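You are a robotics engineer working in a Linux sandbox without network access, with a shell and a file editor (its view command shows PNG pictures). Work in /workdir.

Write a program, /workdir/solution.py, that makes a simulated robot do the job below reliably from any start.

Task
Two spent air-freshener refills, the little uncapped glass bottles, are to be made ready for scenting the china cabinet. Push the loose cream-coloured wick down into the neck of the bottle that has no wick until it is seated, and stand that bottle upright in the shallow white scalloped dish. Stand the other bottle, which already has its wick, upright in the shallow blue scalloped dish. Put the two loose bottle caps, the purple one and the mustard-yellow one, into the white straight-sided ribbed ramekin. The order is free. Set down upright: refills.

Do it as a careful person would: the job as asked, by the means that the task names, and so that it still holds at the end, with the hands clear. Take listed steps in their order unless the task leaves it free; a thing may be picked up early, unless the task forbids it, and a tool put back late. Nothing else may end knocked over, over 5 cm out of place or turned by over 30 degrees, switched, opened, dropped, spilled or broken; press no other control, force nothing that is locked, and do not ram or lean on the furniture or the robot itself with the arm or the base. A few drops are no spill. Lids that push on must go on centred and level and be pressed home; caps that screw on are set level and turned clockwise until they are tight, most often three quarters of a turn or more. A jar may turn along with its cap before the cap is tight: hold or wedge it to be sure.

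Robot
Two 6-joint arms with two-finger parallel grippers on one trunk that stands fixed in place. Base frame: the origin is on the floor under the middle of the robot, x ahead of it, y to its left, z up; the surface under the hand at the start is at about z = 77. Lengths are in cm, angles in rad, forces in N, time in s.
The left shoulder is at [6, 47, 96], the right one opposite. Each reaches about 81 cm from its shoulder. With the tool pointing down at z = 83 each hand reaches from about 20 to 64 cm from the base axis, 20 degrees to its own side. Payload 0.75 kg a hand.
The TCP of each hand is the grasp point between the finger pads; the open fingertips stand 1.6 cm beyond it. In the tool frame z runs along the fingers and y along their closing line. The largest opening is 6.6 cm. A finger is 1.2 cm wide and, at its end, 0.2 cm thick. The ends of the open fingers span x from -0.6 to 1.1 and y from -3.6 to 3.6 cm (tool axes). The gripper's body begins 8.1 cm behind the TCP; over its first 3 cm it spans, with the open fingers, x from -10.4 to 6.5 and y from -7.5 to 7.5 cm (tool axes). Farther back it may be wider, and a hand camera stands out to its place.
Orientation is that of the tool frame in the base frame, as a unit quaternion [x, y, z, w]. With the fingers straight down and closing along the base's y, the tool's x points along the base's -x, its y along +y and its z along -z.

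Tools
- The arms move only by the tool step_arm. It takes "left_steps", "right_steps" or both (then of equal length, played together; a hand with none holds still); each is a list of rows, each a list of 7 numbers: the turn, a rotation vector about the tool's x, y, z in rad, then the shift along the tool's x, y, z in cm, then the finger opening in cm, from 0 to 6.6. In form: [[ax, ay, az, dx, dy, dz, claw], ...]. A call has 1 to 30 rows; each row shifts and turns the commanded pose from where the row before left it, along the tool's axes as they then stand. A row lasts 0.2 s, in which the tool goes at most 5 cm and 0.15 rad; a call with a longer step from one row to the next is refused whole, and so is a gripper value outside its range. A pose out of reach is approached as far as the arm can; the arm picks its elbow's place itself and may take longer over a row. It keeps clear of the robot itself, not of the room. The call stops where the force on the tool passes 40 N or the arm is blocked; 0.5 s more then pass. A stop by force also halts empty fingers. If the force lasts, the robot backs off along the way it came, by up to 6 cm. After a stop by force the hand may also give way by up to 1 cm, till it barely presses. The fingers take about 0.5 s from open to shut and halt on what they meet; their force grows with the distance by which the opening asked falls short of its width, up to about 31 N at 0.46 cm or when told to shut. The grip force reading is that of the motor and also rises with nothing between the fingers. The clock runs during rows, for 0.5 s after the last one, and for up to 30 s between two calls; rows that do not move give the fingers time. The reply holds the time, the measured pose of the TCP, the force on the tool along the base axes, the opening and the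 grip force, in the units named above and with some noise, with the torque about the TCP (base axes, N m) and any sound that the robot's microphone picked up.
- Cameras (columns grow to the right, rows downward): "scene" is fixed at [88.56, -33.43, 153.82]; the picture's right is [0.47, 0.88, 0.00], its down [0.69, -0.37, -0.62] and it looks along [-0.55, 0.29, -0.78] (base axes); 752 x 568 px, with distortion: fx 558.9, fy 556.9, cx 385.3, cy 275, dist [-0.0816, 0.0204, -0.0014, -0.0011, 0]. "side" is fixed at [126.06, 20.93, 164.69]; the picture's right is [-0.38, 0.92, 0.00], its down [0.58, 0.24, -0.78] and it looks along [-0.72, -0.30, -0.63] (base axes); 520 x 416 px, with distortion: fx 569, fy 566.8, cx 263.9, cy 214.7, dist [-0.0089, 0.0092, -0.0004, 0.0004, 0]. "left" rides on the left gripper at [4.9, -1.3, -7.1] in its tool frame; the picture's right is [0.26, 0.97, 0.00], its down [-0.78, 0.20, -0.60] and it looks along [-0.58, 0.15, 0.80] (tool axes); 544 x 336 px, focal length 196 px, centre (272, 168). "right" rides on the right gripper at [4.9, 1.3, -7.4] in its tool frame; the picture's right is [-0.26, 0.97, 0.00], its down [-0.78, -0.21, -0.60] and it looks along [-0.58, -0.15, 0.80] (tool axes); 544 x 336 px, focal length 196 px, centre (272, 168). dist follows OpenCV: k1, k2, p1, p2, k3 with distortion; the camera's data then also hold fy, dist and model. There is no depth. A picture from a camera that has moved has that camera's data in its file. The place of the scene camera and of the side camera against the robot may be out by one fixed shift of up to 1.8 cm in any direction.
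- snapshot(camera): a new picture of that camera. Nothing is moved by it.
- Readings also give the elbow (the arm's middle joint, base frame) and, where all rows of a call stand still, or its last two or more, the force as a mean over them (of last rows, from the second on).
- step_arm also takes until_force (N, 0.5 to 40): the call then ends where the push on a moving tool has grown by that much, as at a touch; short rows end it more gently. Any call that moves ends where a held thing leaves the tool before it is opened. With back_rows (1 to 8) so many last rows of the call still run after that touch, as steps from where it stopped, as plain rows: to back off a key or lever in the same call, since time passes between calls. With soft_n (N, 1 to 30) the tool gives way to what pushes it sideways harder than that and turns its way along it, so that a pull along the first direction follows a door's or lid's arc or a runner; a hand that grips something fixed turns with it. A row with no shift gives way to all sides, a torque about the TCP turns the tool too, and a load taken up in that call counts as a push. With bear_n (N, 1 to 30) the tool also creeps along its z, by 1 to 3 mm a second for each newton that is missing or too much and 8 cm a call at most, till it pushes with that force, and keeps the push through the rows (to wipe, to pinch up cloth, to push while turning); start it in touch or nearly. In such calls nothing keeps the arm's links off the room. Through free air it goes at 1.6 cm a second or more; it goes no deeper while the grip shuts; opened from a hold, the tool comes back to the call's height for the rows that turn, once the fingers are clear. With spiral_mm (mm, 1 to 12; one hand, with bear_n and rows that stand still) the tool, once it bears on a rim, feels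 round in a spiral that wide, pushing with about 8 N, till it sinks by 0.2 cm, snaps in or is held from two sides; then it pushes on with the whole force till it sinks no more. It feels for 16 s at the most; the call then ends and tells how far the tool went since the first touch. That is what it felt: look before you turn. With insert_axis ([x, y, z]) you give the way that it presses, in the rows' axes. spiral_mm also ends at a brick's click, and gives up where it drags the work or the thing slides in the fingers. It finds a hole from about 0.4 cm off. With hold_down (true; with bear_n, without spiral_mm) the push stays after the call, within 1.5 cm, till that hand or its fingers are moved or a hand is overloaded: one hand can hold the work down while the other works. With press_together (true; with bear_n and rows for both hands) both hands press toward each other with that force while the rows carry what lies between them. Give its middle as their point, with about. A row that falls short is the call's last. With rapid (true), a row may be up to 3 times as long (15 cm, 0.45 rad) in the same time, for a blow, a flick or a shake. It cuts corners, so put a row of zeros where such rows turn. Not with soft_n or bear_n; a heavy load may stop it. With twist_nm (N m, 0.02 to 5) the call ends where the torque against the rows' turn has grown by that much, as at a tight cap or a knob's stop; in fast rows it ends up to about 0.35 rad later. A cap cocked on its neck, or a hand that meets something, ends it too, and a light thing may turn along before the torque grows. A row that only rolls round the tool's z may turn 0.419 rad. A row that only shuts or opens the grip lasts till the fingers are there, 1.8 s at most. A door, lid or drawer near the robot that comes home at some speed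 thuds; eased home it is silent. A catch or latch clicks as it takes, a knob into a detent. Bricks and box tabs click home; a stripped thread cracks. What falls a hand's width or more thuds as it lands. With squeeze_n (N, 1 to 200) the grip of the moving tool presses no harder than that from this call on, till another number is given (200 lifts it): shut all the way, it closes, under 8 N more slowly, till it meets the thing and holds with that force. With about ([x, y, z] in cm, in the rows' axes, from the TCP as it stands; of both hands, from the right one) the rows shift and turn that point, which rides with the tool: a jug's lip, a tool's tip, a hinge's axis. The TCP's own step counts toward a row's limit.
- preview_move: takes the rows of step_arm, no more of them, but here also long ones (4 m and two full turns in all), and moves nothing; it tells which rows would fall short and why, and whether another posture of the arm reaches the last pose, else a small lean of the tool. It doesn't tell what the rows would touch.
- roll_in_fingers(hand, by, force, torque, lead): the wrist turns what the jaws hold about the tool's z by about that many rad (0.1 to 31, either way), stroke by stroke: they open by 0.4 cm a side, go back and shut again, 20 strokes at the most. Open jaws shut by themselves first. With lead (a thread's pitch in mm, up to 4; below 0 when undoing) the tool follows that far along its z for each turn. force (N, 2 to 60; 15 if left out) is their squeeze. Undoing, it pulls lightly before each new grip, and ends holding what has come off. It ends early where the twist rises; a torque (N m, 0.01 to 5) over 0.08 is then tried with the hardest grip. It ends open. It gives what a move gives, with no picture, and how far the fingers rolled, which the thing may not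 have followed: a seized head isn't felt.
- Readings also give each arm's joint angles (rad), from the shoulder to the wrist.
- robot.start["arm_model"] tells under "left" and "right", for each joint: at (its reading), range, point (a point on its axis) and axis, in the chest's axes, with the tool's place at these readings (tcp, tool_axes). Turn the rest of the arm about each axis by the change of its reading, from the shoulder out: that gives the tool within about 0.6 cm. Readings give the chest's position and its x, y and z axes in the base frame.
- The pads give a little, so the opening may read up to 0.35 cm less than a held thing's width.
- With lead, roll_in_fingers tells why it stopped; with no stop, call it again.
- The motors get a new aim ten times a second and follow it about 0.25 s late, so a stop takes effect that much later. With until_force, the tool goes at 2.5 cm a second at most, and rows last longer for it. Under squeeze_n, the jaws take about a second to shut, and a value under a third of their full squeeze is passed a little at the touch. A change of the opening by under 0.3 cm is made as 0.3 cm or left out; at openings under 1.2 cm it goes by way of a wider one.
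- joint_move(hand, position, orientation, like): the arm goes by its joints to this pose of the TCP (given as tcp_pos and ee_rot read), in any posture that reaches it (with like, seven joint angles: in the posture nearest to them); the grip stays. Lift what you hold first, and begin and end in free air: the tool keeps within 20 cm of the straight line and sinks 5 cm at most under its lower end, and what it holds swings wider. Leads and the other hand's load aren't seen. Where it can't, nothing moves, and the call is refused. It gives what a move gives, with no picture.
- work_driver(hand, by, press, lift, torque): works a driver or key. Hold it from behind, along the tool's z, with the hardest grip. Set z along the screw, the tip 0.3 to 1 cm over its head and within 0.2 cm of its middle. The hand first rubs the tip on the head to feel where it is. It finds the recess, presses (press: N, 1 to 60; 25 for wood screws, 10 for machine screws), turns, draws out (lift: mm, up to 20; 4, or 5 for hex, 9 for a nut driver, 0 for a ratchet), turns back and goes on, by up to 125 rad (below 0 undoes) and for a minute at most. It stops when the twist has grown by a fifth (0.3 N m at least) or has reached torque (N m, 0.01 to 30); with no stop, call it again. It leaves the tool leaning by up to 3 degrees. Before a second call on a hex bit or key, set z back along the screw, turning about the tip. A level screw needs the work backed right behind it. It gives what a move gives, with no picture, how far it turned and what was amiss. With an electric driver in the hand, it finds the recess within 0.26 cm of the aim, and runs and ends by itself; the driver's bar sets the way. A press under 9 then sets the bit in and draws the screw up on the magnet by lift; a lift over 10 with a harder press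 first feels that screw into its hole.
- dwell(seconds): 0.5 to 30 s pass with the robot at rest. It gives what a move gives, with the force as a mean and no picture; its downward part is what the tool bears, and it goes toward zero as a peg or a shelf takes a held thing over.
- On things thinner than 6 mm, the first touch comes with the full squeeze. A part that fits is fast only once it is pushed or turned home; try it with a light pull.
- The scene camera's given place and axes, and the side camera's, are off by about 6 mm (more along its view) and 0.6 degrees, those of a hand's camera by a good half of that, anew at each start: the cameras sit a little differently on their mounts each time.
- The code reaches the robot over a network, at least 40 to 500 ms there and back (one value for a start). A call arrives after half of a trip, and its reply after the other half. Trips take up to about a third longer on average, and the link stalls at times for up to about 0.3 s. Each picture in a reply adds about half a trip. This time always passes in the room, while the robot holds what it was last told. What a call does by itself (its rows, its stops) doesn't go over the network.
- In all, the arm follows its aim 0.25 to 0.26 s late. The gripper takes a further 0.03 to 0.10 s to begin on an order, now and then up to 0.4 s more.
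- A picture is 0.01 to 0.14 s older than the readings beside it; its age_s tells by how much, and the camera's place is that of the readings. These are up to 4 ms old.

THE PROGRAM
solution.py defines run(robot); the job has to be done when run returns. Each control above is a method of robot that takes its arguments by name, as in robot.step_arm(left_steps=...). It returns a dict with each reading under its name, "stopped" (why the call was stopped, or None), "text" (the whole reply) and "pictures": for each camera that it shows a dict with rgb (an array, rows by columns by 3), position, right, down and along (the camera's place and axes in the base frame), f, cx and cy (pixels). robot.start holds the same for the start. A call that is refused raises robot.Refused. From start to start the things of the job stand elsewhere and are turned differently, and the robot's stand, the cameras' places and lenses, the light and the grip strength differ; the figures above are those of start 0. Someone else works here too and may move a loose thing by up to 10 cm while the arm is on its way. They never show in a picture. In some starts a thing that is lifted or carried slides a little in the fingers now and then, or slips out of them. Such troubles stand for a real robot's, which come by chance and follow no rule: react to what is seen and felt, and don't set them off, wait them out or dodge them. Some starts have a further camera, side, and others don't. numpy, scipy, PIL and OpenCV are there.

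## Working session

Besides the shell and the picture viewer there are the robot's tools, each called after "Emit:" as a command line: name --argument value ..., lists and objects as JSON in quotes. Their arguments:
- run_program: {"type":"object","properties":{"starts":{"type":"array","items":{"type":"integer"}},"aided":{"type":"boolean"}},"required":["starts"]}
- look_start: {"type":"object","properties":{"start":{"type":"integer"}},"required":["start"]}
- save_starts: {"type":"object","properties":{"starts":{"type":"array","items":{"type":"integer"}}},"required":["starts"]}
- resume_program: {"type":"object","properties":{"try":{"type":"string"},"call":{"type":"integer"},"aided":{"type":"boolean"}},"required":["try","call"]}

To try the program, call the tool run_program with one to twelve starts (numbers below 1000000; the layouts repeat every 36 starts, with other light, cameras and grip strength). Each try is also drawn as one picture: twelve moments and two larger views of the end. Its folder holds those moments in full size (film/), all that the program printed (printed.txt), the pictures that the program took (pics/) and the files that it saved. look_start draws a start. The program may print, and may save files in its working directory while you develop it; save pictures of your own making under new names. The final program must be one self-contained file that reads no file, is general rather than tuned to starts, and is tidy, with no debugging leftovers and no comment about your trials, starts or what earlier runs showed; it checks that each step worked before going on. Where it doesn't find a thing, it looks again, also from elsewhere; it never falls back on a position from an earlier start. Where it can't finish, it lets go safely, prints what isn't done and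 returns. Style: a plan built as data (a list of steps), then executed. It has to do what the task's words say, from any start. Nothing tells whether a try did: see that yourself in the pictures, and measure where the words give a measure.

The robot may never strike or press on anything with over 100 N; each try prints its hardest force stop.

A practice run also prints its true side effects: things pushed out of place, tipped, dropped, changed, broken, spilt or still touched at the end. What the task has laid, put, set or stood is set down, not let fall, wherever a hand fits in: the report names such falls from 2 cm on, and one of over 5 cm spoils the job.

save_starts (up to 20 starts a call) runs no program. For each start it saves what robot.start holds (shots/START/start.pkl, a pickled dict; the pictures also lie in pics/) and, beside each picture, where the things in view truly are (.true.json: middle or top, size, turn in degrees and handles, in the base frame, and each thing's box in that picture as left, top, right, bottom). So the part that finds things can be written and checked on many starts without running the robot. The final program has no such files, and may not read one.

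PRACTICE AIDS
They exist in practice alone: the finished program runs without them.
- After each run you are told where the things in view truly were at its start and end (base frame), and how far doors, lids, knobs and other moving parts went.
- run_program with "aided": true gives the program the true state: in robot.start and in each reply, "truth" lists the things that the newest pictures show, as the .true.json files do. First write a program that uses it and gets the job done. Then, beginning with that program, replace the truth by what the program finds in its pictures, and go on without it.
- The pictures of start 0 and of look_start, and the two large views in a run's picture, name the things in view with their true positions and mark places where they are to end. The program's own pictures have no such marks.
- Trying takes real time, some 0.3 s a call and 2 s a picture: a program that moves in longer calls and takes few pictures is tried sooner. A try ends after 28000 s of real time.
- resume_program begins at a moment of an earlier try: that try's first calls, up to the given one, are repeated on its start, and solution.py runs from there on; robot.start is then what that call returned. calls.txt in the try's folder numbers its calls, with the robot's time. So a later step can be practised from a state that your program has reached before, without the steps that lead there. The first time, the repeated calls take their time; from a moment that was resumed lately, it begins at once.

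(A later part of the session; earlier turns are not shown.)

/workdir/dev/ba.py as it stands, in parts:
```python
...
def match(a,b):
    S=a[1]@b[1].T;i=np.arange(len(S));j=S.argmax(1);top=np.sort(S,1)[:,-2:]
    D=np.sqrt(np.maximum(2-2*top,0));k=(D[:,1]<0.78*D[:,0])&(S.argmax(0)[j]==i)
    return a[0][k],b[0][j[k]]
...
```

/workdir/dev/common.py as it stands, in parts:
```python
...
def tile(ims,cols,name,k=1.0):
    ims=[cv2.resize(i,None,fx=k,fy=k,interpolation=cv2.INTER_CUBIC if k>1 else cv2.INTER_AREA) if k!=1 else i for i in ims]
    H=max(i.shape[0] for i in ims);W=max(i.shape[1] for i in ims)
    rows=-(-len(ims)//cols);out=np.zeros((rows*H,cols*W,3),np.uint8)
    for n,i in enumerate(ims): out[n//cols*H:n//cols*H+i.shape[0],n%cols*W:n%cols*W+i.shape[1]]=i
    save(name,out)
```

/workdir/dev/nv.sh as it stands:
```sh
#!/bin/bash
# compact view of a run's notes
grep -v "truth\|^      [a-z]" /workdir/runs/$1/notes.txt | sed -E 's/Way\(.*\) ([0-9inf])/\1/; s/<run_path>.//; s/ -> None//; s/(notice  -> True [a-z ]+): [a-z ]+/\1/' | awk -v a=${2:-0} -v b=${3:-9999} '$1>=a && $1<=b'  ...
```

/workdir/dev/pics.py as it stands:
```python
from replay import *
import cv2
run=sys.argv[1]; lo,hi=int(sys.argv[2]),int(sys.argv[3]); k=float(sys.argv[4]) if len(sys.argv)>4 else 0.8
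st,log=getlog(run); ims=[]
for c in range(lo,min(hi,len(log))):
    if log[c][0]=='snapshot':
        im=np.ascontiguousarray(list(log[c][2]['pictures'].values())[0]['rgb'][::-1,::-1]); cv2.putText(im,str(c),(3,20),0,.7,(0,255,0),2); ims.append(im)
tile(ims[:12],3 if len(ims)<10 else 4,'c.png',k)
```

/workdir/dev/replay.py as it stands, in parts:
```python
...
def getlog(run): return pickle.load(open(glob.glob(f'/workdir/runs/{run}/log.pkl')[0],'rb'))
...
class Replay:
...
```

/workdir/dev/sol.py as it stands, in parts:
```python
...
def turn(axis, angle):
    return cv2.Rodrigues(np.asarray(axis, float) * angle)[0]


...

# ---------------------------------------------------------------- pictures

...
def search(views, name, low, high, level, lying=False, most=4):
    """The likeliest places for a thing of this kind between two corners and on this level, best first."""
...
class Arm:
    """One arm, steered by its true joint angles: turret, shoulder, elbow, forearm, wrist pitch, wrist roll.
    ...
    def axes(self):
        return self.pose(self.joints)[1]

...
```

Emit:
run_program --starts '[1,9,33,10,11,12]' --aided true

```text
start 1: the program ran to its end; ended at 722 s after 436 calls; force stops 0; side effects: none; picture: runs/012_start1/film.png
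truly, at the start (base frame, cm): vanilla refill bottle middle [55.1, -33.1, 80.0], turned -179.0 degrees; white scent dish middle [63.4, -20.2, 78.0], turned -74.0 degrees; lavender refill bottle middle [41.0, -14.0, 80.0], turned 180.0 degrees; blue scent dish middle [25.4, 0.9, 78.0], turned -109.0 degrees; lavender refill cap middle [26.6, -15.6, 79.0], turned -134.0 degrees; ramekin middle [52.9, 6.2, 79.3], turned -88.0 degrees; vanilla refill cap middle [45.2, -25.8, 79.0], turned 161.0 degrees; lavender wick middle [41.0, -14.0, 81.5], turned 180.0 degrees; vanilla wick middle [34.0, -20.0, 77.3], turned 180.0 degrees; polish lid middle [65.0, -4.0, 80.3], turned -90.0 degrees; polishing sponge middle [63.5, 10.0, 78.6]; warmer switch middle [51.5, -58.1, 79.3], turned to -12.0 degrees (shut -12.0, open 12.0); silver polish tub middle [65.0, -4.0, 78.8], turned -90.0 degrees; serving spoon middle [51.0, 37.0, 78.1], turned -92.0 degrees; candle warmer middle [58.2, -58.0, 78.7], turned 180.0 degrees; buffet lamp middle [74.6, -61.9, 113.0], turned 180.0 degrees
truly, at the end (base frame, cm): vanilla refill bottle middle [55.1, -33.1, 80.0], turned -179.0 degrees; white scent dish middle [63.4, -20.2, 78.0], turned -74.0 degrees; lavender refill bottle middle [25.4, 1.4, 80.4], turned -153.0 degrees; blue scent dish middle [25.4, 0.9, 78.0], turned -109.0 degrees; lavender refill cap middle [53.6, 5.4, 79.8], turned -91.0 degrees; ramekin middle [52.4, 6.5, 79.3], turned -86.0 degrees; vanilla refill cap middle [51.4, 7.2, 79.8], turned -148.0 degrees; vanilla wick middle [34.4, -20.5, 77.3], turned 179.0 degrees; lavender wick middle [25.4, 1.4, 81.9], turned -153.0 degrees; polish lid middle [65.0, -4.0, 80.3], turned -90.0 degrees; silver polish tub middle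 [65.0, -4.0, 78.8], turned -90.0 degrees; serving spoon middle [51.0, 37.0, 78.1], turned -92.0 degrees; polishing sponge middle [63.5, 10.0, 78.6]; warmer switch middle [51.5, -58.1, 79.3], turned to -12.0 degrees (shut -12.0, open 12.0)
truly, parts that move: warmer switch turns from -12 (shut) to 12 (open) degrees: -12 at the start, -12 to -12 on the way, -12 at the end; lamp button slides from 0 (shut) to 4 (open) mm: -0 at the start, -0 to -0 on the way, -0 at the end
Trouble: the bare bottle is no longer under the wick.
Trouble: the bare bottle is no longer under the wick.
aborted

start 9: the program ran to its end; ended at 519 s after 295 calls; force stops 0; side effects: refill tipped; picture: runs/012_start9/film.png
truly, at the start (base frame, cm): vanilla refill bottle middle [46.4, -29.3, 80.0], turned 156.0 degrees; white scent dish middle [71.2, -18.7, 78.0], turned -18.0 degrees; lavender refill bottle middle [46.0, -14.0, 80.0], turned -180.0 degrees; blue scent dish middle [41.2, 11.9, 78.0], turned -144.0 degrees; lavender refill cap middle [30.8, -5.6, 79.0], turned 152.0 degrees; ramekin middle [58.0, 0.5, 79.3], turned -174.0 degrees; vanilla refill cap middle [59.9, -37.8, 79.0], turned 172.0 degrees; lavender wick middle [46.0, -14.0, 81.5], turned -180.0 degrees; vanilla wick middle [39.0, -20.0, 77.3], turned -180.0 degrees; warmer switch middle [56.5, -58.1, 79.3], turned to -12.0 degrees (shut -12.0, open 12.0); polishing sponge middle [68.5, 10.0, 78.6]; serving spoon middle [56.0, 37.0, 78.1], turned -92.0 degrees; candle warmer middle [63.2, -58.0, 78.7], turned 180.0 degrees; polish lid middle [70.0, -4.0, 80.3], turned -90.0 degrees; silver polish tub middle [70.0, -4.0, 78.8], turned -90.0 degrees
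truly, at the end (base frame, cm): vanilla refill bottle middle [46.4, -29.3, 80.0], turned 156.0 degrees; white scent dish middle [71.2, -18.7, 78.0], turned -18.0 degrees; lavender refill bottle middle [43.4, 13.9, 79.8], turned 147.0 degrees; blue scent dish middle [41.2, 11.9, 78.0], turned -144.0 degrees; lavender refill cap middle [59.9, 1.7, 79.8], turned 93.0 degrees; ramekin middle [58.2, 0.5, 79.3], turned -174.0 degrees; vanilla refill cap middle [57.5, -0.2, 79.8], turned 152.0 degrees; lavender wick middle [44.2, 15.1, 80.0], turned 147.0 degrees; vanilla wick middle [39.0, -20.0, 77.3], turned -180.0 degrees; polishing sponge middle [68.5, 10.0, 78.6]; serving spoon middle [56.0, 37.0, 78.1], turned -92.0 degrees; warmer switch middle [56.5, -58.1, 79.3], turned to -12.0 degrees (shut -12.0, open 12.0); polish lid middle [70.0, -4.0, 80.3], turned -90.0 degrees; silver polish tub middle [70.0, -4.0, 78.8], turned -90.0 degrees
truly, parts that move: warmer switch turns from -12 (shut) to 12 (open) degrees: -12 at the start, -12 to -12 on the way, -12 at the end; lamp button slides from 0 (shut) to 4 (open) mm: -0 at the start, -0 to -0 on the way, -0 at the end
Trouble: the wicked bottle is no longer where it was.
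Trouble: the wicked bottle is no longer where it was.
aborted

start 33: the program ran to its end; ended at 812 s after 432 calls; force stops 0; side effects: none; picture: runs/012_start33/film.png
truly, at the start (base frame, cm): vanilla refill bottle middle [60.4, -37.6, 80.0], turned 139.0 degrees; white scent dish middle [60.5, -18.8, 78.0], turned -153.0 degrees; lavender refill bottle middle [46.0, -14.0, 80.0], turned 180.0 degrees; blue scent dish middle [38.0, 3.0, 78.0], turned 161.0 degrees; lavender refill cap middle [31.4, -8.1, 79.0], turned 74.0 degrees; ramekin middle [53.2, 12.1, 79.3], turned 88.0 degrees; vanilla refill cap middle [67.2, -33.0, 79.0], turned -84.0 degrees; lavender wick middle [46.0, -14.0, 81.5], turned 180.0 degrees; vanilla wick middle [39.0, -20.0, 77.3], turned 180.0 degrees; warmer switch middle [56.5, -58.1, 79.3], turned to -12.0 degrees (shut -12.0, open 12.0); polish lid middle [70.0, -4.0, 80.3], turned -90.0 degrees; polishing sponge middle [68.5, 10.0, 78.6]; candle warmer middle [63.2, -58.0, 78.7], turned 180.0 degrees; silver polish tub middle [70.0, -4.0, 78.8], turned -90.0 degrees; serving spoon middle [56.0, 37.0, 78.1], turned -92.0 degrees
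truly, at the end (base frame, cm): vanilla refill bottle middle [60.4, -37.6, 80.0], turned 139.0 degrees; white scent dish middle [60.5, -18.8, 78.0], turned -153.0 degrees; lavender refill bottle middle [38.1, 3.2, 80.4], turned 169.0 degrees; blue scent dish middle [38.0, 3.0, 78.0], turned 161.0 degrees; lavender refill cap middle [54.9, 12.0, 79.8], turned 106.0 degrees; ramekin middle [53.0, 12.8, 79.3], turned 91.0 degrees; vanilla refill cap middle [52.3, 13.4, 79.8], turned -54.0 degrees; vanilla wick middle [38.6, -19.9, 77.3], turned -179.0 degrees; lavender wick middle [38.1, 3.2, 81.9], turned 169.0 degrees; polish lid middle [70.0, -4.0, 80.3], turned -90.0 degrees; silver polish tub middle [70.0, -4.0, 78.8], turned -90.0 degrees; serving spoon middle [56.0, 37.0, 78.1], turned -92.0 degrees; polishing sponge middle [68.5, 10.0, 78.6]
truly, parts that move: warmer switch turns from -12 (shut) to 12 (open) degrees: -12 at the start, -12 to -12 on the way, -12 at the end; lamp button slides from 0 (shut) to 4 (open) mm: -0 at the start, -0 to -0 on the way, -0 at the end
Trouble: the bare bottle is no longer under the wick.
Trouble: the bare bottle is no longer under the wick.
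aborted

start 10: the program ran to its end; ended at 787 s after 477 calls; force stops 0; side effects: none; picture: runs/012_start10/film.png
truly, at the start (base frame, cm): vanilla refill bottle middle [50.9, -36.1, 80.0], turned 32.0 degrees; white scent dish middle [53.3, -16.0, 78.0], turned -90.0 degrees; lavender refill bottle middle [41.0, -14.0, 80.0], turned 180.0 degrees; blue scent dish middle [35.3, -1.5, 78.0], turned -165.0 degrees; lavender refill cap middle [38.7, -21.7, 79.0], turned -128.0 degrees; ramekin middle [48.4, 14.1, 79.3], turned 72.0 degrees; vanilla refill cap middle [62.3, -19.1, 79.0], turned 172.0 degrees; lavender wick middle [41.0, -14.0, 81.5], turned 180.0 degrees; vanilla wick middle [34.0, -20.0, 77.3], turned 180.0 degrees; warmer switch middle [51.5, -58.1, 79.3], turned to -12.0 degrees (shut -12.0, open 12.0); candle warmer middle [58.2, -58.0, 78.7], turned 180.0 degrees; polishing sponge middle [63.5, 10.0, 78.6]; polish lid middle [65.0, -4.0, 80.3], turned -90.0 degrees; serving spoon middle [51.0, 37.0, 78.1], turned -92.0 degrees
truly, at the end (base frame, cm): vanilla refill bottle middle [50.9, -36.1, 80.0], turned 32.0 degrees; white scent dish middle [53.3, -16.0, 78.0], turned -90.0 degrees; lavender refill bottle middle [35.4, -0.8, 80.4], turned -164.0 degrees; blue scent dish middle [35.3, -1.5, 78.0], turned -165.0 degrees; lavender refill cap middle [49.5, 12.9, 79.8], turned -154.0 degrees; ramekin middle [48.7, 14.6, 79.3], turned 69.0 degrees; vanilla refill cap middle [49.1, 15.7, 79.8], turned 130.0 degrees; vanilla wick middle [33.4, -20.1, 77.3], turned 180.0 degrees; lavender wick middle [35.4, -0.8, 81.9], turned -164.0 degrees; polish lid middle [65.0, -4.0, 80.3], turned -90.0 degrees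; silver polish tub middle [65.0, -4.0, 78.8], turned -90.0 degrees; serving spoon middle [51.0, 37.0, 78.1], turned -92.0 degrees; polishing sponge middle [63.5, 10.0, 78.6]
truly, parts that move: warmer switch turns from -12 (shut) to 12 (open) degrees: -12 at the start, -12 to -12 on the way, -12 at the end
Trouble: the bare bottle is no longer under the wick.
Trouble: the bare bottle is no longer under the wick.
aborted

start 11: the program ran to its end; ended at 749 s after 434 calls; force stops 0; side effects: none; picture: runs/012_start11/film.png
truly, at the start (base frame, cm): vanilla refill bottle middle [50.6, -29.9, 80.0], turned 95.0 degrees; white scent dish middle [74.3, -21.7, 78.0], turned 14.0 degrees; lavender refill bottle middle [51.0, -14.0, 80.0], turned 180.0 degrees; blue scent dish middle [37.7, 6.8, 78.0], turned 126.0 degrees; lavender refill cap middle [36.0, -12.4, 79.0], turned -84.0 degrees; ramekin middle [55.7, 14.8, 79.3], turned 142.0 degrees; vanilla refill cap middle [71.2, -34.9, 79.0], turned 73.0 degrees; lavender wick middle [51.0, -14.0, 81.5], turned 180.0 degrees; vanilla wick middle [44.0, -20.0, 77.3], turned 180.0 degrees
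truly, at the end (base frame, cm): vanilla refill bottle middle [50.6, -29.9, 80.0], turned 95.0 degrees; white scent dish middle [74.3, -21.7, 78.0], turned 14.0 degrees; lavender refill bottle middle [38.2, 7.1, 80.4], turned -174.0 degrees; blue scent dish middle [37.7, 6.8, 78.0], turned 126.0 degrees; lavender refill cap middle [57.2, 14.3, 79.8], turned -57.0 degrees; ramekin middle [55.6, 15.3, 79.3], turned 139.0 degrees; vanilla refill cap middle [55.2, 16.0, 79.8], turned 109.0 degrees; vanilla wick middle [43.8, -20.0, 77.3], turned -179.0 degrees; lavender wick middle [38.2, 7.1, 81.9], turned -174.0 degrees; polish lid middle [75.0, -4.0, 80.3], turned -90.0 degrees; silver polish tub middle [75.0, -4.0, 78.8], turned -90.0 degrees; polishing sponge middle [73.5, 10.0, 78.6]; serving spoon middle [61.0, 37.0, 78.1], turned -92.0 degrees
truly, parts that move: refill drawer slides from 0 (shut) to 280 (open) mm: 0 at the start, 0 to 0 on the way, 0 at the end; warmer switch turns from -12 (shut) to 12 (open) degrees: -12 at the start, -12 to -12 on the way, -12 at the end; lamp button slides from 0 (shut) to 4 (open) mm: -0 at the start, -0 to -0 on the way, -0 at the end
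Trouble: the bare bottle is no longer under the wick.
Trouble: the bare bottle is no longer under the wick.
aborted

start 12: the program ran to its end; ended at 591 s after 346 calls; force stops 0; side effects: none; picture: runs/012_start12/film.png
truly, at the start (base frame, cm): vanilla refill bottle middle [48.8, -29.9, 80.0], turned -157.0 degrees; white scent dish middle [62.5, -21.9, 78.0], turned -20.0 degrees; lavender refill bottle middle [41.0, -19.0, 80.0], turned -180.0 degrees; blue scent dish middle [34.2, 3.2, 78.0], turned 2.0 degrees; lavender refill cap middle [27.1, -9.5, 79.0], turned 11.0 degrees; ramekin middle [47.6, 4.8, 79.3], turned -80.0 degrees; vanilla refill cap middle [64.6, -33.4, 79.0], turned -22.0 degrees; lavender wick middle [41.0, -19.0, 81.5], turned -180.0 degrees; vanilla wick middle [34.0, -25.0, 77.3], turned -180.0 degrees; polishing sponge middle [63.5, 5.0, 78.6]
truly, at the end (base frame, cm): vanilla refill bottle middle [48.8, -29.9, 80.0], turned -157.0 degrees; white scent dish middle [62.5, -21.9, 78.0], turned -20.0 degrees; lavender refill bottle middle [34.6, 3.6, 80.4], turned -157.0 degrees; blue scent dish middle [34.2, 3.2, 78.0], turned 2.0 degrees; lavender refill cap middle [49.4, 3.3, 79.8], turned 38.0 degrees; ramekin middle [47.5, 4.3, 79.3], turned -75.0 degrees; vanilla refill cap middle [46.9, 3.9, 79.8], turned -45.0 degrees; vanilla wick middle [34.0, -25.3, 77.3], turned 180.0 degrees; lavender wick middle [34.6, 3.6, 81.9], turned -157.0 degrees; polish lid middle [65.0, -9.0, 80.3], turned -90.0 degrees; silver polish tub middle [65.0, -9.0, 78.8], turned -90.0 degrees; serving spoon middle [51.0, 32.0, 78.1], turned -92.0 degrees; polishing sponge middle [63.5, 5.0, 78.6]; warmer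 switch middle [51.5, -63.1, 79.3], turned to -12.0 degrees (shut -12.0, open 12.0)
truly, parts that move: warmer switch turns from -12 (shut) to 12 (open) degrees: -12 at the start, -12 to -12 on the way, -12 at the end
Trouble: the hand met something above the wicked bottle.
Trouble: the bare bottle is no longer under the wick.
aborted
```

```bash
cd /workdir; for s in 1 11; do ./dev/nv.sh 012_start$s 0 9999 260 | awk '/notice.*wick\[/{f=1} f' | head -14; echo; done;  ./dev/nv.sh 012_start9 0 9999 200 | awk '/best_way wicked/{f=1} f'; grep "truth lavender refill bottle" runs/012_start9/notes.txt; ./dev/nv.sh 012_start12 0 9999 200 | awk '/best_way wicked/{f=1} f' | head -8
```

```text
268 notice  -> True wick[ 33.99 -22.97  77.37][-0.02  1.    0.  ] sc 1.00
285 lower True r 41 left 1.24 xy [0.01 0.08] Fz 17.5 short -34 -27 -32 -39 -36 -38 -39 -36 -37 -39 -14 14 40
290 take  wick op 0.49 foot [4.57 0.03 4.21] q [ 0.96  0.73  1.47 -0.3   1.39 -0.51]
293 notice  -> True bare bottle[ 55.31 -31.59  77.  ] sc 0.99
299 wick_slide  -> 0.14 
299 aim  -> [ 0.02  0.52  1.99  1.79  0.75 -2.41] bottle[ 55.35 -31.49  77.  ] sc 0.78
302 dab TROUBLE the bare bottle is no longer under the wick
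302 thread TROUBLE the bare bottle is no longer under the wick
302 MAKE SAFE Trouble: the bare bottle is no longer under the wick
317 lower True r 41 left 1.50 xy [ 0.07 -0.12] Fz 14.1 short -21 -17 -23 -35 -23 -21 -26 -24 -21 -6 32
321 let_go  
374 survey right unseen set()
378 notice  -> True wick[ 34.07 -23.21  77.42][-0.02  1.    0.  ] sc 1.00
394 lower True r 41 left 1.19 xy [-0.   -0.14] Fz 14.3 short -12 -20 -13 -17 -19 -15 -24 -15 -25 -23 -1 29

263 notice  -> True wick[ 43.16 -24.21  77.82][0. 1. 0.] sc 0.99
280 lower True r 47 left 1.13 xy [-0.16 -0.01] Fz 14.3 short -21 -25 -32 -27 -27 -26 -36 -29 -27 -33 -23 3 28
285 take  wick op 0.47 foot [ 4.56 -0.04  4.21] q [ 0.81  0.87  1.16 -0.36  1.51 -0.67]
289 notice  -> True bare bottle[ 49.78 -30.16  77.29] sc 0.99
295 wick_slide  -> 0.22 
295 aim  -> [ 0.73  0.47  2.08 -1.62  0.89  2.44] bottle[ 49.64 -30.03  77.36] sc 0.98
298 dab TROUBLE the bare bottle is no longer under the wick
298 thread TROUBLE the bare bottle is no longer under the wick
298 MAKE SAFE Trouble: the bare bottle is no longer under the wick
313 lower True r 47 left 1.53 xy [-0.15 -0.05] Fz 12.8 short -32 -47 -50 -35 -18 -21 -20 -29 -29 -3 35
317 let_go  
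370 survey right unseen set()
374 notice  -> True wick[ 42.97 -24.15  77.84][-0.01  1.    0.  ] sc 0.99
391 lower True r 47 left 1.11 xy [-0.2  -0.06] Fz 12.6 short -23 -22 -34 -24 -27 -20 -24 -36 -40 -37 -25 2 26

129 best_way wicked bottle blue dish -> 1.68 right 0.7
133 notice  -> True wicked bottle[ 47.29 -15.19  77.16] sc 0.84 proud
146 lower False r 52 left -0.29 xy [ 0.35 -0.08] Fz 4.8 short -33 -39 -21 -28 -38 -43 -40 -35 -29
149 take  wicked bottle op 4.05 foot [1.68 0.   2.14] q [ 0.43  0.63  1.63  0.95  0.8  -1.8 ]
153 notice  -> False blue dish: blue dish[42.97 10.63 77.28] sc 0.97
156 notice  -> True blue dish[43.07 10.75 77.28] sc 0.60
164 lower True r 69 left 3.20 xy [ 0.37 -0.03] Fz 10.4 short -87 -74 -82 -65 -57 -20 19
168 let_go  
172 notice  -> False wicked bottle: bottle[43.51 10.77 77.68] sc 0.84 proud
175 notice  -> False wicked bottle: bottle[43.51 10.77 77.68] sc 0.84 proud
178 notice  -> False wicked bottle: bottle[43.51 10.77 77.68] sc 0.84 proud
178 MAKE SAFE Trouble: the wicked bottle is no longer where it was
231 survey right unseen {'wicked bottle'}
279 calibrate  [ 0.   -0.27  0.11 -1.62  1.14  0.34] [ 0.08 -0.17 -0.13]
279 displace [ 2.11 -0.98  0.3 ]  
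279 survey left unseen {'wicked bottle'}
279 best_way wicked bottle blue dish -> 4.33 left 0.7
283 notice  -> False wicked bottle: bottle[43.51 10.77 77.68] sc 0.84 proud
286 notice  -> False wicked bottle: bottle[43.51 10.77 77.68] sc 0.84 proud
289 notice  -> False wicked bottle: bottle[43.51 10.77 77.68] sc 0.84 proud
289 MAKE SAFE Trouble: the wicked bottle is no longer where it was
295 wall 866 from 7941
147       truth lavender refill bottle [46.5, -14.0, 80.1] 0
149       truth lavender refill bottle [46.4, -14.1, 82.2] 0
150       truth lavender refill bottle [42.4, 9.8, 83.0] 37
151       truth lavender refill bottle [41.9, 12.4, 83.0] 32
154       truth lavender refill bottle [36.2, 15.1, 82.8] 32
157       truth lavender refill bottle [42.0, 12.5, 82.6] 32
158       truth lavender refill bottle [41.9, 12.2, 82.1] 33
159       truth lavender refill bottle [42.0, 12.2, 81.8] 33
160       truth lavender refill bottle [42.0, 12.2, 81.3] 33
165       truth lavender refill bottle [43.4, 13.9, 79.8] 82
175 best_way wicked bottle blue dish -> 0.44 right 0.15
179 notice  -> True wicked bottle[ 41.63 -20.15  77.51] sc 0.68 proud
187 lower True r 45 left 4.46 xy [-0.02 -0.  ] Fz 6.1 short -19 1 9 16
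187 take TROUBLE the hand met something above the wicked bottle
187 MAKE SAFE Trouble: the hand met something above the wicked bottle
240 survey right unseen set()
240 best_way wicked bottle blue dish -> 0.44 right 0.15
244 notice  -> True wicked bottle[ 41.66 -20.15  77.42] sc 0.71 proud
```

```bash
cd /workdir/dev; python pics.py 012_start11 283 299; cp ../view/c.png ../view/c1.png; python pics.py 012_start9 130 180
```

```text
(no output)
```

View /workdir/view/c1.png

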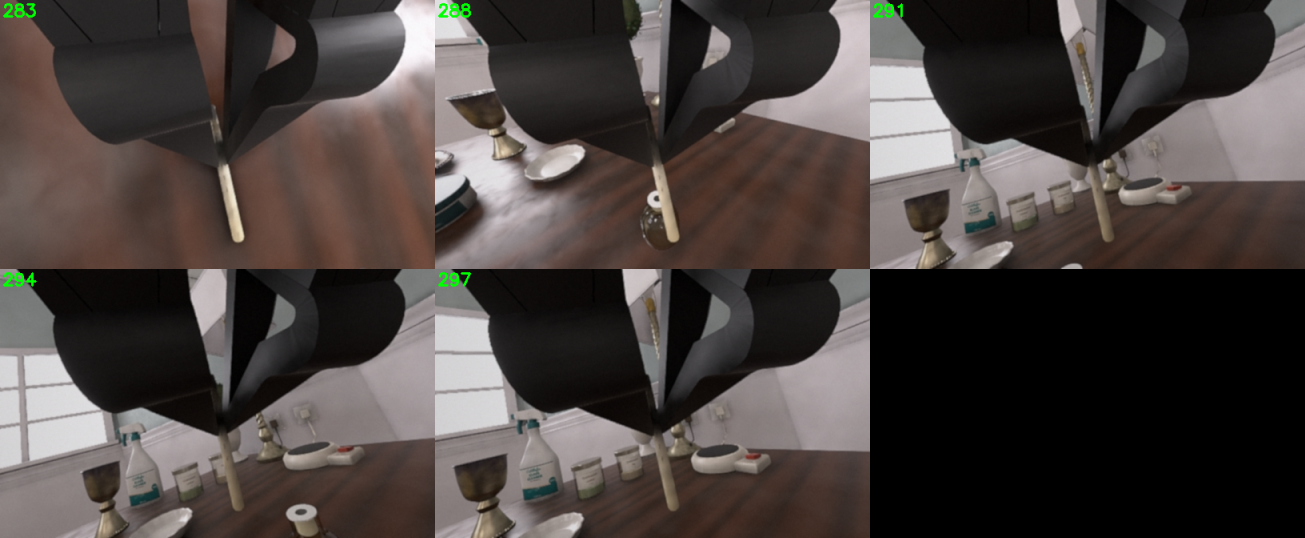

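View /workdir/view/c.png

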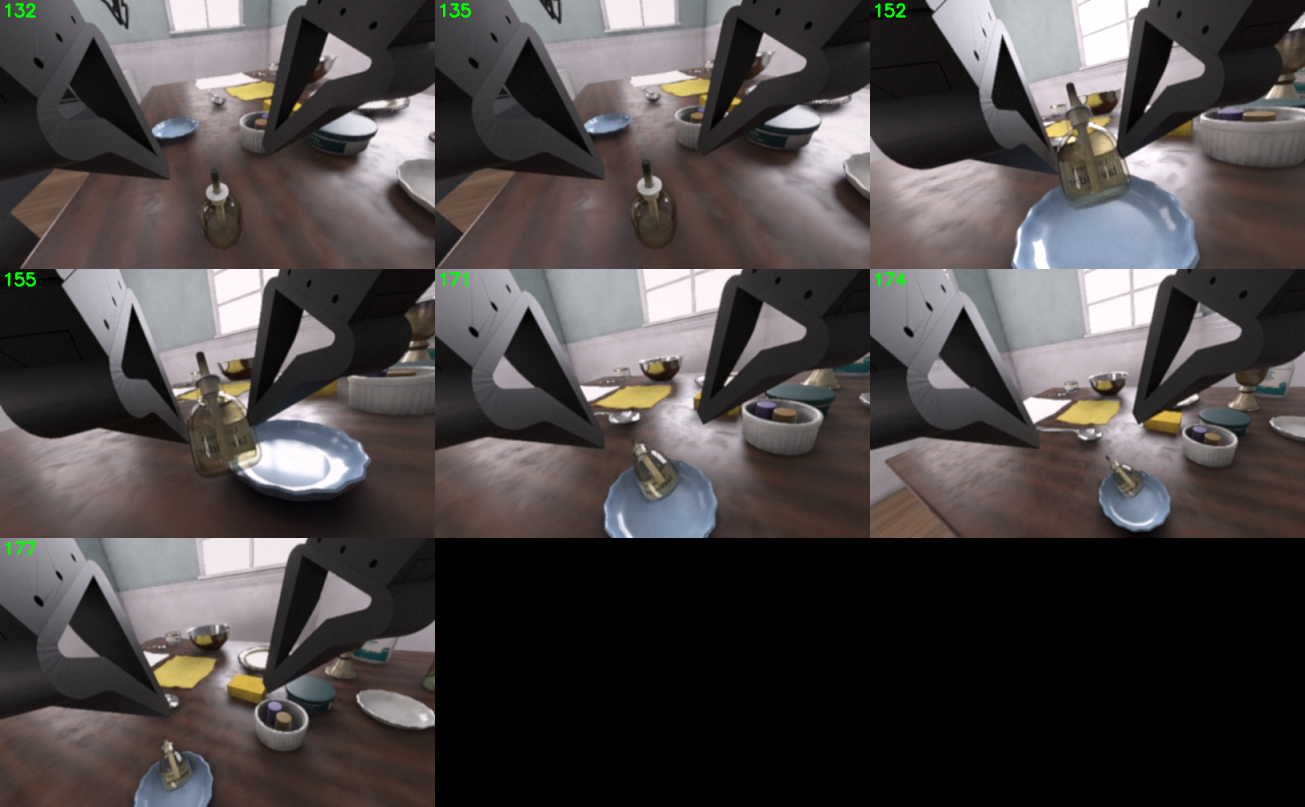

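```bash
cd /workdir/dev; cat > t14.py <<'E'
from replay import *
import sol as S
run,lo,hi,tn=sys.argv[1],int(sys.argv[2]),int(sys.argv[3]),sys.argv[4]; h=sys.argv[5] if len(sys.argv)>5 else 'right'
st,log=getlog(run); a=S.Arm(Replay(run),h)
for i in range(lo,hi):
    n,kw,r=log[i]
    if n=='snapshot': continue
    t=[t for t in r.get('truth') or [] if t['name']==tn]
    a.reading=r
    print(i+1,n[:5],len(kw.get(h+'_steps',[])),'t %.1f'%r['time'],np.array(r[h+'_tcp_pos']),'tilt %.0f'%np.degrees(np.arccos(-a.axes[2,2])),a.read_joints,'op %.2f gf %.1f'%(r[h+'_opening'],r[h+'_grip_force']),(np.array(t[0]['centre'])-r[h+'_tcp_pos'],t[0]['tilt']) if t else '')
E
python t14.py 012_start9 145 168 'lavender refill bottle'; python - <<'E'
import sys; sys.path.insert(0,'/workdir/dev')
from replay import *
import sol as S
from scipy.spatial.transform import Rotation as Ro
st,log=getlog('012_start9'); r=log[148][2]; p=np.array(r['right_tcp_pos']); R=Ro.from_quat(r['right_ee_rot']).as_matrix()
for row in log[149][1]['right_steps']:
    p=p+R@row[3:6]; R=R@S.turn(row[:3],1); print(p,'tilt %.0f'%np.degrees(np.arccos(-R[2,2])),'side %.0f'%np.degrees(np.arcsin(R[2,1])),end=' | ')
E
grep -n "WICK_GRASP\|WICK_TILT" ../runs/008*/solution.py | head -8; ls ../runs | grep 008
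```

```text
146 step_ 5 t 266.6 [ 47.52 -14.3   80.8 ] tilt 43 [ 0.43  0.68  1.62  1.06  0.81 -1.79] op 6.60 gf 0.2 (array([-1.52,  0.3 , -0.8 ]), 0)
147 step_ 2 t 268.3 [ 47.6  -14.33  80.71] tilt 44 [ 0.43  0.69  1.63  1.07  0.8  -1.8 ] op 4.05 gf 23.1 (array([-1.1 ,  0.33, -0.61]), 0)
148 dwell 0 t 269.5 [ 47.6  -14.33  80.71] tilt 44 [ 0.43  0.69  1.63  1.07  0.8  -1.8 ] op 4.05 gf 22.9 (array([-1.1 ,  0.33, -0.61]), 1)
149 step_ 4 t 271.0 [ 47.46 -14.4   82.88] tilt 44 [ 0.43  0.64  1.63  1.03  0.82 -1.75] op 4.05 gf 23.1 (array([-1.06,  0.3 , -0.68]), 0)
150 step_ 30 t 277.9 [42.64  8.15 83.78] tilt 32 [ 1.02  0.9   0.99 -0.17  0.71  0.41] op 4.09 gf 25.7 (array([-0.24,  1.65, -0.78]), 37)
151 step_ 3 t 279.3 [42.26 10.57 83.65] tilt 37 [ 1.06  0.95  0.92 -0.31  0.67  0.65] op 4.09 gf 25.5 (array([-0.36,  1.83, -0.65]), 32)
152 dwell 0 t 280.5 [42.29 10.62 83.65] tilt 37 [ 1.06  0.95  0.92 -0.31  0.67  0.65] op 4.09 gf 24.8 (array([-0.39,  1.78, -0.65]), 32)
154 step_ 4 t 282.4 [36.66 13.32 83.44] tilt 37 [ 1.18  0.96  0.91 -0.39  0.72  0.8 ] op 4.09 gf 25.0 (array([-0.46,  1.78, -0.64]), 32)
155 dwell 0 t 283.5 [36.69 13.33 83.45] tilt 37 [ 1.18  0.96  0.91 -0.4   0.72  0.81] op 4.09 gf 25.2 (array([-0.39,  1.77, -0.65]), 32)
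157 step_ 4 t 285.3 [42.35 10.68 83.26] tilt 37 [ 1.06  0.96  0.91 -0.3   0.67  0.65] op 4.09 gf 25.0 (array([-0.35,  1.82, -0.66]), 32)
158 step_ 8 t 287.7 [42.26 10.45 82.7 ] tilt 36 [ 1.06  0.96  0.93 -0.3   0.66  0.65] op 4.09 gf 24.9 (array([-0.36,  1.75, -0.6 ]), 33)
159 step_ 3 t 289.0 [42.4  10.35 82.45] tilt 37 [ 1.06  0.97  0.93 -0.32  0.66  0.67] op 4.09 gf 25.4 (array([-0.4 ,  1.85, -0.65]), 33)
160 step_ 3 t 290.3 [42.39 10.37 82.  ] tilt 37 [ 1.06  0.98  0.93 -0.32  0.65  0.67] op 4.09 gf 25.0 (array([-0.39,  1.83, -0.7 ]), 33)
161 step_ 3 t 291.6 [42.4  10.42 81.8 ] tilt 37 [ 1.06  0.98  0.93 -0.32  0.64  0.67] op 4.09 gf 24.8 (array([-0.4 ,  1.78, -0.7 ]), 32)
162 step_ 3 t 292.9 [42.46 10.48 81.5 ] tilt 37 [ 1.06  0.99  0.93 -0.33  0.63  0.67] op 4.09 gf 24.9 (array([-0.36,  1.82, -0.6 ]), 32)
163 step_ 3 t 294.1 [42.49 10.5  81.5 ] tilt 37 [ 1.06  0.99  0.93 -0.33  0.63  0.68] op 4.09 gf 25.0 (array([-0.39,  1.8 , -0.6 ]), 33)
164 step_ 3 t 295.4 [42.59 10.61 81.51] tilt 38 [ 1.06  0.99  0.92 -0.34  0.62  0.68] op 4.09 gf 24.8 (array([-0.39,  1.79, -0.61]), 35)
165 step_ 2 t 296.7 [42.54 10.43 80.46] tilt 37 [ 1.06  1.01  0.92 -0.34  0.62  0.69] op 4.71 gf 0.1 (array([ 0.86,  3.47, -0.66]), 82)
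166 step_ 2 t 298.0 [42.49 10.46 80.44] tilt 37 [ 1.06  1.01  0.92 -0.33  0.62  0.69] op 6.60 gf 0.1 (array([ 0.91,  3.44, -0.64]), 82)
167 step_ 6 t 299.9 [42.63 10.76 84.5 ] tilt 37 [ 1.06  0.95  0.9  -0.3   0.69  0.65] op 6.60 gf 0.1 (array([ 0.77,  3.14, -4.7 ]), 82)
168 step_ 4 t 301.4 [42.53 10.79 88.94] tilt 37 [ 1.06  0.9   0.84 -0.26  0.79  0.59] op 6.60 gf 0.0 (array([ 0.87,  3.11, -9.14]), 82)
[ 47.47 -14.4   84.04] tilt 44 side 5 | [ 47.48 -14.39  85.2 ] tilt 45 side 4 | [ 46.66 -13.55  83.17] tilt 43 side 8 | [ 46.45 -12.74  83.15] tilt 42 side 9 | [ 46.23 -11.93  83.11] tilt 41 side 10 | [ 46.02 -11.12  83.08] tilt 39 side 11 | [ 45.81 -10.32  83.05] tilt 38 side 11 | [45.6  -9.52 83.01] tilt 37 side 12 | [45.4  -8.72 82.97] tilt 35 side 12 | [45.19 -7.93 82.93] tilt 34 side 12 | [45.17 -7.1  82.89] tilt 32 side 12 | [44.97 -6.31 82.85] tilt 31 side 12 | [44.77 -5.52 82.81] tilt 30 side 12 | [44.58 -4.73 82.77] tilt 29 side 11 | [44.39 -3.95 82.72] tilt 28 side 11 | [44.2  -3.17 82.67] tilt 27 side 10 | [44.02 -2.39 82.63] tilt 26 side 10 | [43.84 -1.61 82.58] tilt 25 side 9 | [43.65 -0.79 82.52] tilt 24 side 8 | [43.47  0.03 82.47] tilt 24 side 7 | [43.29  0.85 82.42] tilt 23 side 7 | [43.12  1.67 82.36] tilt 23 side 6 | [42.96  2.48 82.31] tilt 24 side 5 | [42.8   3.3  82.26] tilt 24 side 5 | [42.65  4.11 82.21] tilt 25 side 4 | [42.5   4.93 82.16] tilt 26 side 4 | [42.35  5.74 82.11] tilt 27 side 4 | [42.22  6.56 82.07] tilt 28 side 4 | [42.08  7.37 82.03] tilt 29 side 4 | [41.95  8.18 81.99] tilt 31 side 4 | 008_start1
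008_start20
008_start25
008_start5
```

```bash
cd /workdir/dev; cat > held.py <<'E'
"""how held things move in the fingers, by the truth"""
from replay import *
import sol as S, re
TN={'purple cap':'lavender refill cap','yellow cap':'vanilla refill cap','bare bottle':'vanilla refill bottle','wicked bottle':'lavender refill bottle','wick':'vanilla wick'}
def arms(run):
    R=Replay(run); A={h:S.Arm(R,h) for h in ('right','left')}; k=0
    for l in open(f'/workdir/runs/{run}/notes.txt'):
        if ' calibrate ' in l:
            A[('right','left')[k]].offsets=np.radians([float(x) for x in re.search(r'\[(.*?)\]',l).group(1).split()]); k+=1
    return R,A
if __name__=='__main__':
  for run in sys.argv[1:]:
    R,A=arms(run); log=R.log
    for l in open(f'/workdir/runs/{run}/notes.txt'):
        m=re.match(r'(\d+) take  -> None ([a-z ]+) op',l)
        if not m: continue
        i=int(m.group(1))-1; name=m.group(2); h='left' if 'left_steps' in log[i][1] else 'right'; a=A[h]; first=None; worst=(0,); last=None
        while i<len(log):
            n,kw,r=log[i]; i+=1
            if n=='snapshot' or isinstance(r,str): continue
            if n=='step_arm' and h+'_steps' in kw and kw[h+'_steps'][-1][6]>0: break
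            a.reading=r; t=[t for t in r.get('truth') or [] if t['name']==TN[name]]
            if not t: continue
            d=np.array(t[0]['centre'])-a.tcp
            if first is None: first=d; ax=a.axes; up=a.axes.T@S.Z; op=a.opening
            if name!='wick':
                dz=(d-first)[2]; dt=t[0]['tilt']-np.degrees(np.arccos(np.clip((a.axes@up)[2],-1,1)))
                last=(i,round(dz,2),round(dt),round(a.opening-op,2))
                if abs(dz)+abs(dt)/10>worst[0]: worst=(abs(dz)+abs(dt)/10,last)
        if last: print(run,m.group(1),name,h,'worst',worst[-1],'last',last,'<<<<' if worst[0]>1 else '')
E
python held.py 011_start{1,2,5,9,14,20} 012_start{1,9,10,11,12,33} | sed 's/np.float64//g' | awk '{print}' | grep -c . ; python held.py 011_start{1,2,5,9,14,20} 012_start{1,9,10,11,12,33} | sed 's/np.float64//g' | grep "<<<<\|bottle"
```

```text
50
011_start1 384 wicked bottle right worst (401, (-0.02), -1, -0.02) last (401, (-0.02), -1, -0.02) 
011_start2 382 wicked bottle right worst (389, (0.1), 0, 0.0) last (398, (0.06), 0, 0.0) 
011_start5 300 wicked bottle right worst (306, (-1.59), 2, -0.1) last (312, (-1.56), 1, -0.1) <<<<
011_start5 338 bare bottle right worst (340, (-0.16), -1, 0.0) last (352, (-0.08), -1, -0.02) 
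011_start9 143 yellow cap right worst (144, (0.74), 5, 0.0) last (159, (0.03), 6, 0.0) <<<<
011_start9 339 wicked bottle right worst (345, (-0.23), -1, 0.0) last (354, (-0.11), 0, 0.0) 
011_start14 562 wicked bottle right worst (578, (0.12), -1, -0.03) last (578, (0.12), -1, -0.03) 
011_start20 297 wicked bottle right worst (311, (-0.09), 1, 0.0) last (313, (0.01), 0, 0.0) 
012_start1 239 wicked bottle right worst (256, (-0.08), -1, 0.0) last (256, (-0.08), -1, 0.0) 
012_start9 149 wicked bottle right worst (164, (-1.36), 35, 0.04) last (164, (-1.36), 35, 0.04) <<<<
012_start10 278 wicked bottle right worst (295, (0.11), -1, 0.0) last (295, (0.11), -1, 0.0) 
012_start11 235 wicked bottle right worst (251, (0.04), -1, 0.0) last (251, (0.04), -1, 0.0) 
012_start12 260 wicked bottle right worst (261, (-0.18), 0, 0.0) last (275, (-0.07), -1, 0.0) 
012_start33 235 wicked bottle right worst (251, (0.1), -1, 0.0) last (251, (0.1), -1, 0.0) 
```

```bash
cd /workdir/dev; python - <<'E'
from replay import *
import cv2
ims=[]
def pic(run,c):
    st,log=getlog(run)
    while log[c][0]!='snapshot': c+=1
    im=np.ascontiguousarray(list(log[c][2]['pictures'].values())[0]['rgb'][::-1,::-1]); im=cv2.resize(im[40:300,150:390],None,fx=1.4,fy=1.4,interpolation=cv2.INTER_CUBIC); cv2.putText(im,run[4:]+' '+str(c),(3,20),0,.6,(0,255,0),2); ims.append(im)
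pic('011_start5',300);pic('011_start9',339);pic('012_start9',149);pic('012_start1',239);pic('012_start10',278);pic('012_start11',235);pic('012_start12',260);pic('012_start33',235)
tile(ims,4,'c.png',1.0)
st,log=getlog('012_start9'); print([t for t in st['truth'] if 'refill bottle' in t['name']][0])
E
grep -h "best_way wicked" ../runs/011_start{5,9}/notes.txt ../runs/012_start{9,1,10,11,12,33}/notes.txt | sed -E 's/Way\(.*\) ([0-9inf])/\1/'
```

```text
{'name': 'vanilla refill bottle', 'centre': [46.4, -29.3, 80.0], 'size': [4.2, 4.1, 6.1], 'yaw': 156.0, 'tilt': 0, 'foot_top_z': [77.0, 83.1]}
230 best_way wicked bottle blue dish -> 1.78 right 0.35
270 best_way wicked bottle blue dish -> 2.13 right 0.55
129 best_way wicked bottle blue dish -> 1.68 right 0.7
279 best_way wicked bottle blue dish -> 4.33 left 0.7
218 best_way wicked bottle blue dish -> 0.37 right 0.15
257 best_way wicked bottle blue dish -> 0.38 right 0.15
214 best_way wicked bottle blue dish -> 0.74 right 0.35
175 best_way wicked bottle blue dish -> 0.44 right 0.15
240 best_way wicked bottle blue dish -> 0.44 right 0.15
214 best_way wicked bottle blue dish -> 0.84 right 0.35
```

View /workdir/view/c.png

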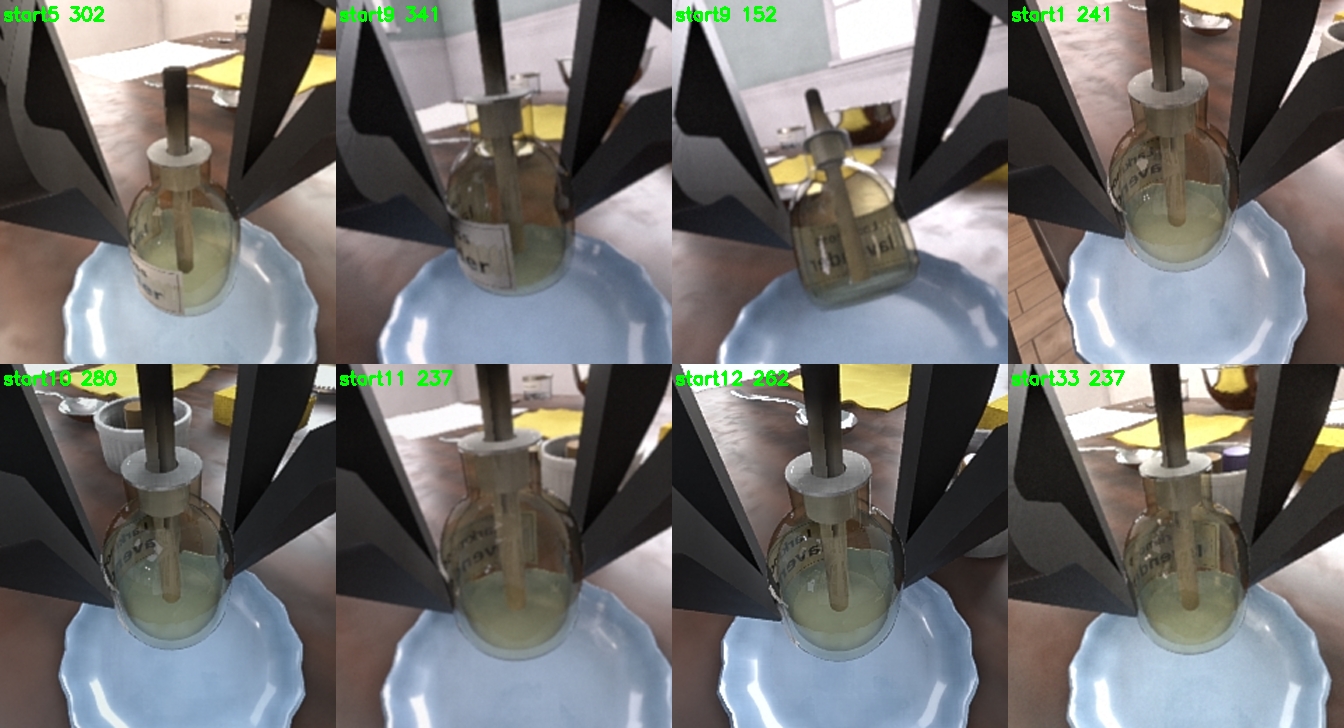

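```bash
cd /workdir/dev; cat t8.py | head -40; python - <<'E'
from replay import *
st,log=getlog('008_start1'); print([i for i,l in enumerate(log) if l[0]=='snapshot'])
E
cut -c1-170 ../runs/008_start1/printed.txt | head -24
```

```text
from replay import *
import sol as S, cv2, pickle, os
from dataclasses import replace
S.Arm.rest=lambda s,seconds=0:None
def views8(run):
    R=Replay(run);a=S.Arm(R,'right');V={}
    for i,(n,kw,r) in enumerate(R.log):
        if isinstance(r,str): continue
        if n=='snapshot':
            if kw['camera']=='right':
                R.i=i;V[i]=a.snap();V[i].hand=a.pose(a.joints)
                if len(V)==10: a.calibrate(list(V.values()))
        else: a.reading=r
    return V
def rect(v,b,tip=None,k=110):
    g=np.arange(-1.5,1.5,1/k); away=S.unit(S.flat(b.top-v.position)); side=np.cross(S.Z,away)
    P=b.top+g[::-1,None,None]*away-g[None,:,None]*side
    im=np.ascontiguousarray(np.clip(v.sample(P)[0],0,255).astype(np.uint8))
    def c(p,r,col): cv2.circle(im,(int((1.5-p@side)*k*8),int((1.5-p@away)*k*8)),int(r*k*8),col,1,cv2.LINE_AA,3)
    c(0*S.Z,1.1,(255,0,0)); c(0*S.Z,.4,(255,0,0))
    if tip is not None: c(tip,.35,(0,255,0)); cv2.putText(im,'%.2f %.2f'%(tip@away,tip@side),(3,15),0,.5,(0,255,0),1)
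    return im
if __name__=='__main__':
  ims=[]
  for run,h,cs in (('008_start5',84,(86,88,90,92,94)),('008_start25',88,(90,93,95,97))):
    V=views8(run); v=V[h]; tcp,ax=v.hand
    b=S.search([v],'bottle',tcp[:2]-3,tcp[:2]+3)[0]; print(b)
    b=S.refine([v],b,0.3);ims.append(rect(v,b));bare=v.sample(b.top+S.COLLAR_SPOTS)[0]
    for c in cs:
        v=V[c]; tcp,ax=v.hand
        up=-(ax[:,0]*np.sin(S.WICK_TILT)+ax[:,2]*np.cos(S.WICK_TILT))
        ring=.4*S.heading(np.arange(8)*np.pi/4)
        v.hide(np.vstack([tcp+ring,tcp-up*5.1+ring]),2)
        bb=S.refine([v],b,0.3); tip=S.tip_on_collar(v,bb,bare); print(c,bb.foot,bb.score,tip)
        ims.append(rect(v,bb,tip))
  tile(ims,6,'c.png',0.8)
[3, 6, 9, 12, 15, 18, 21, 24, 27, 30, 33, 36, 40, 47, 49, 51, 53, 59, 62, 65, 71, 76, 81, 82, 84, 86, 88, 90, 92, 95, 98, 101, 102, 104, 107, 108]
```

```bash
cd /workdir/dev; python pics.py 008_start1 70 93 0.6; grep -n -i "tilt\|grasp" ../runs/008_start1/solution.py | grep -iv "def \|hand_axes(" | tail -12 | cut -c1-220
```

```text
584:    z = down * np.cos(tilt) + facing * np.sin(tilt)
585:    x = down * np.sin(tilt) - facing * np.cos(tilt)
647:        print(len(robot.log),tag,'err',arm.tcp-arm.pose(arm.goal)[0],'z %.2f'%arm.tcp[2],'F',arm.force,'op',arm.opening,'wick',w['centre'],w['yaw'],w['tilt'],w['foot_top_z'],'bottle',b['centre'],b['tilt'],[l for l in
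```

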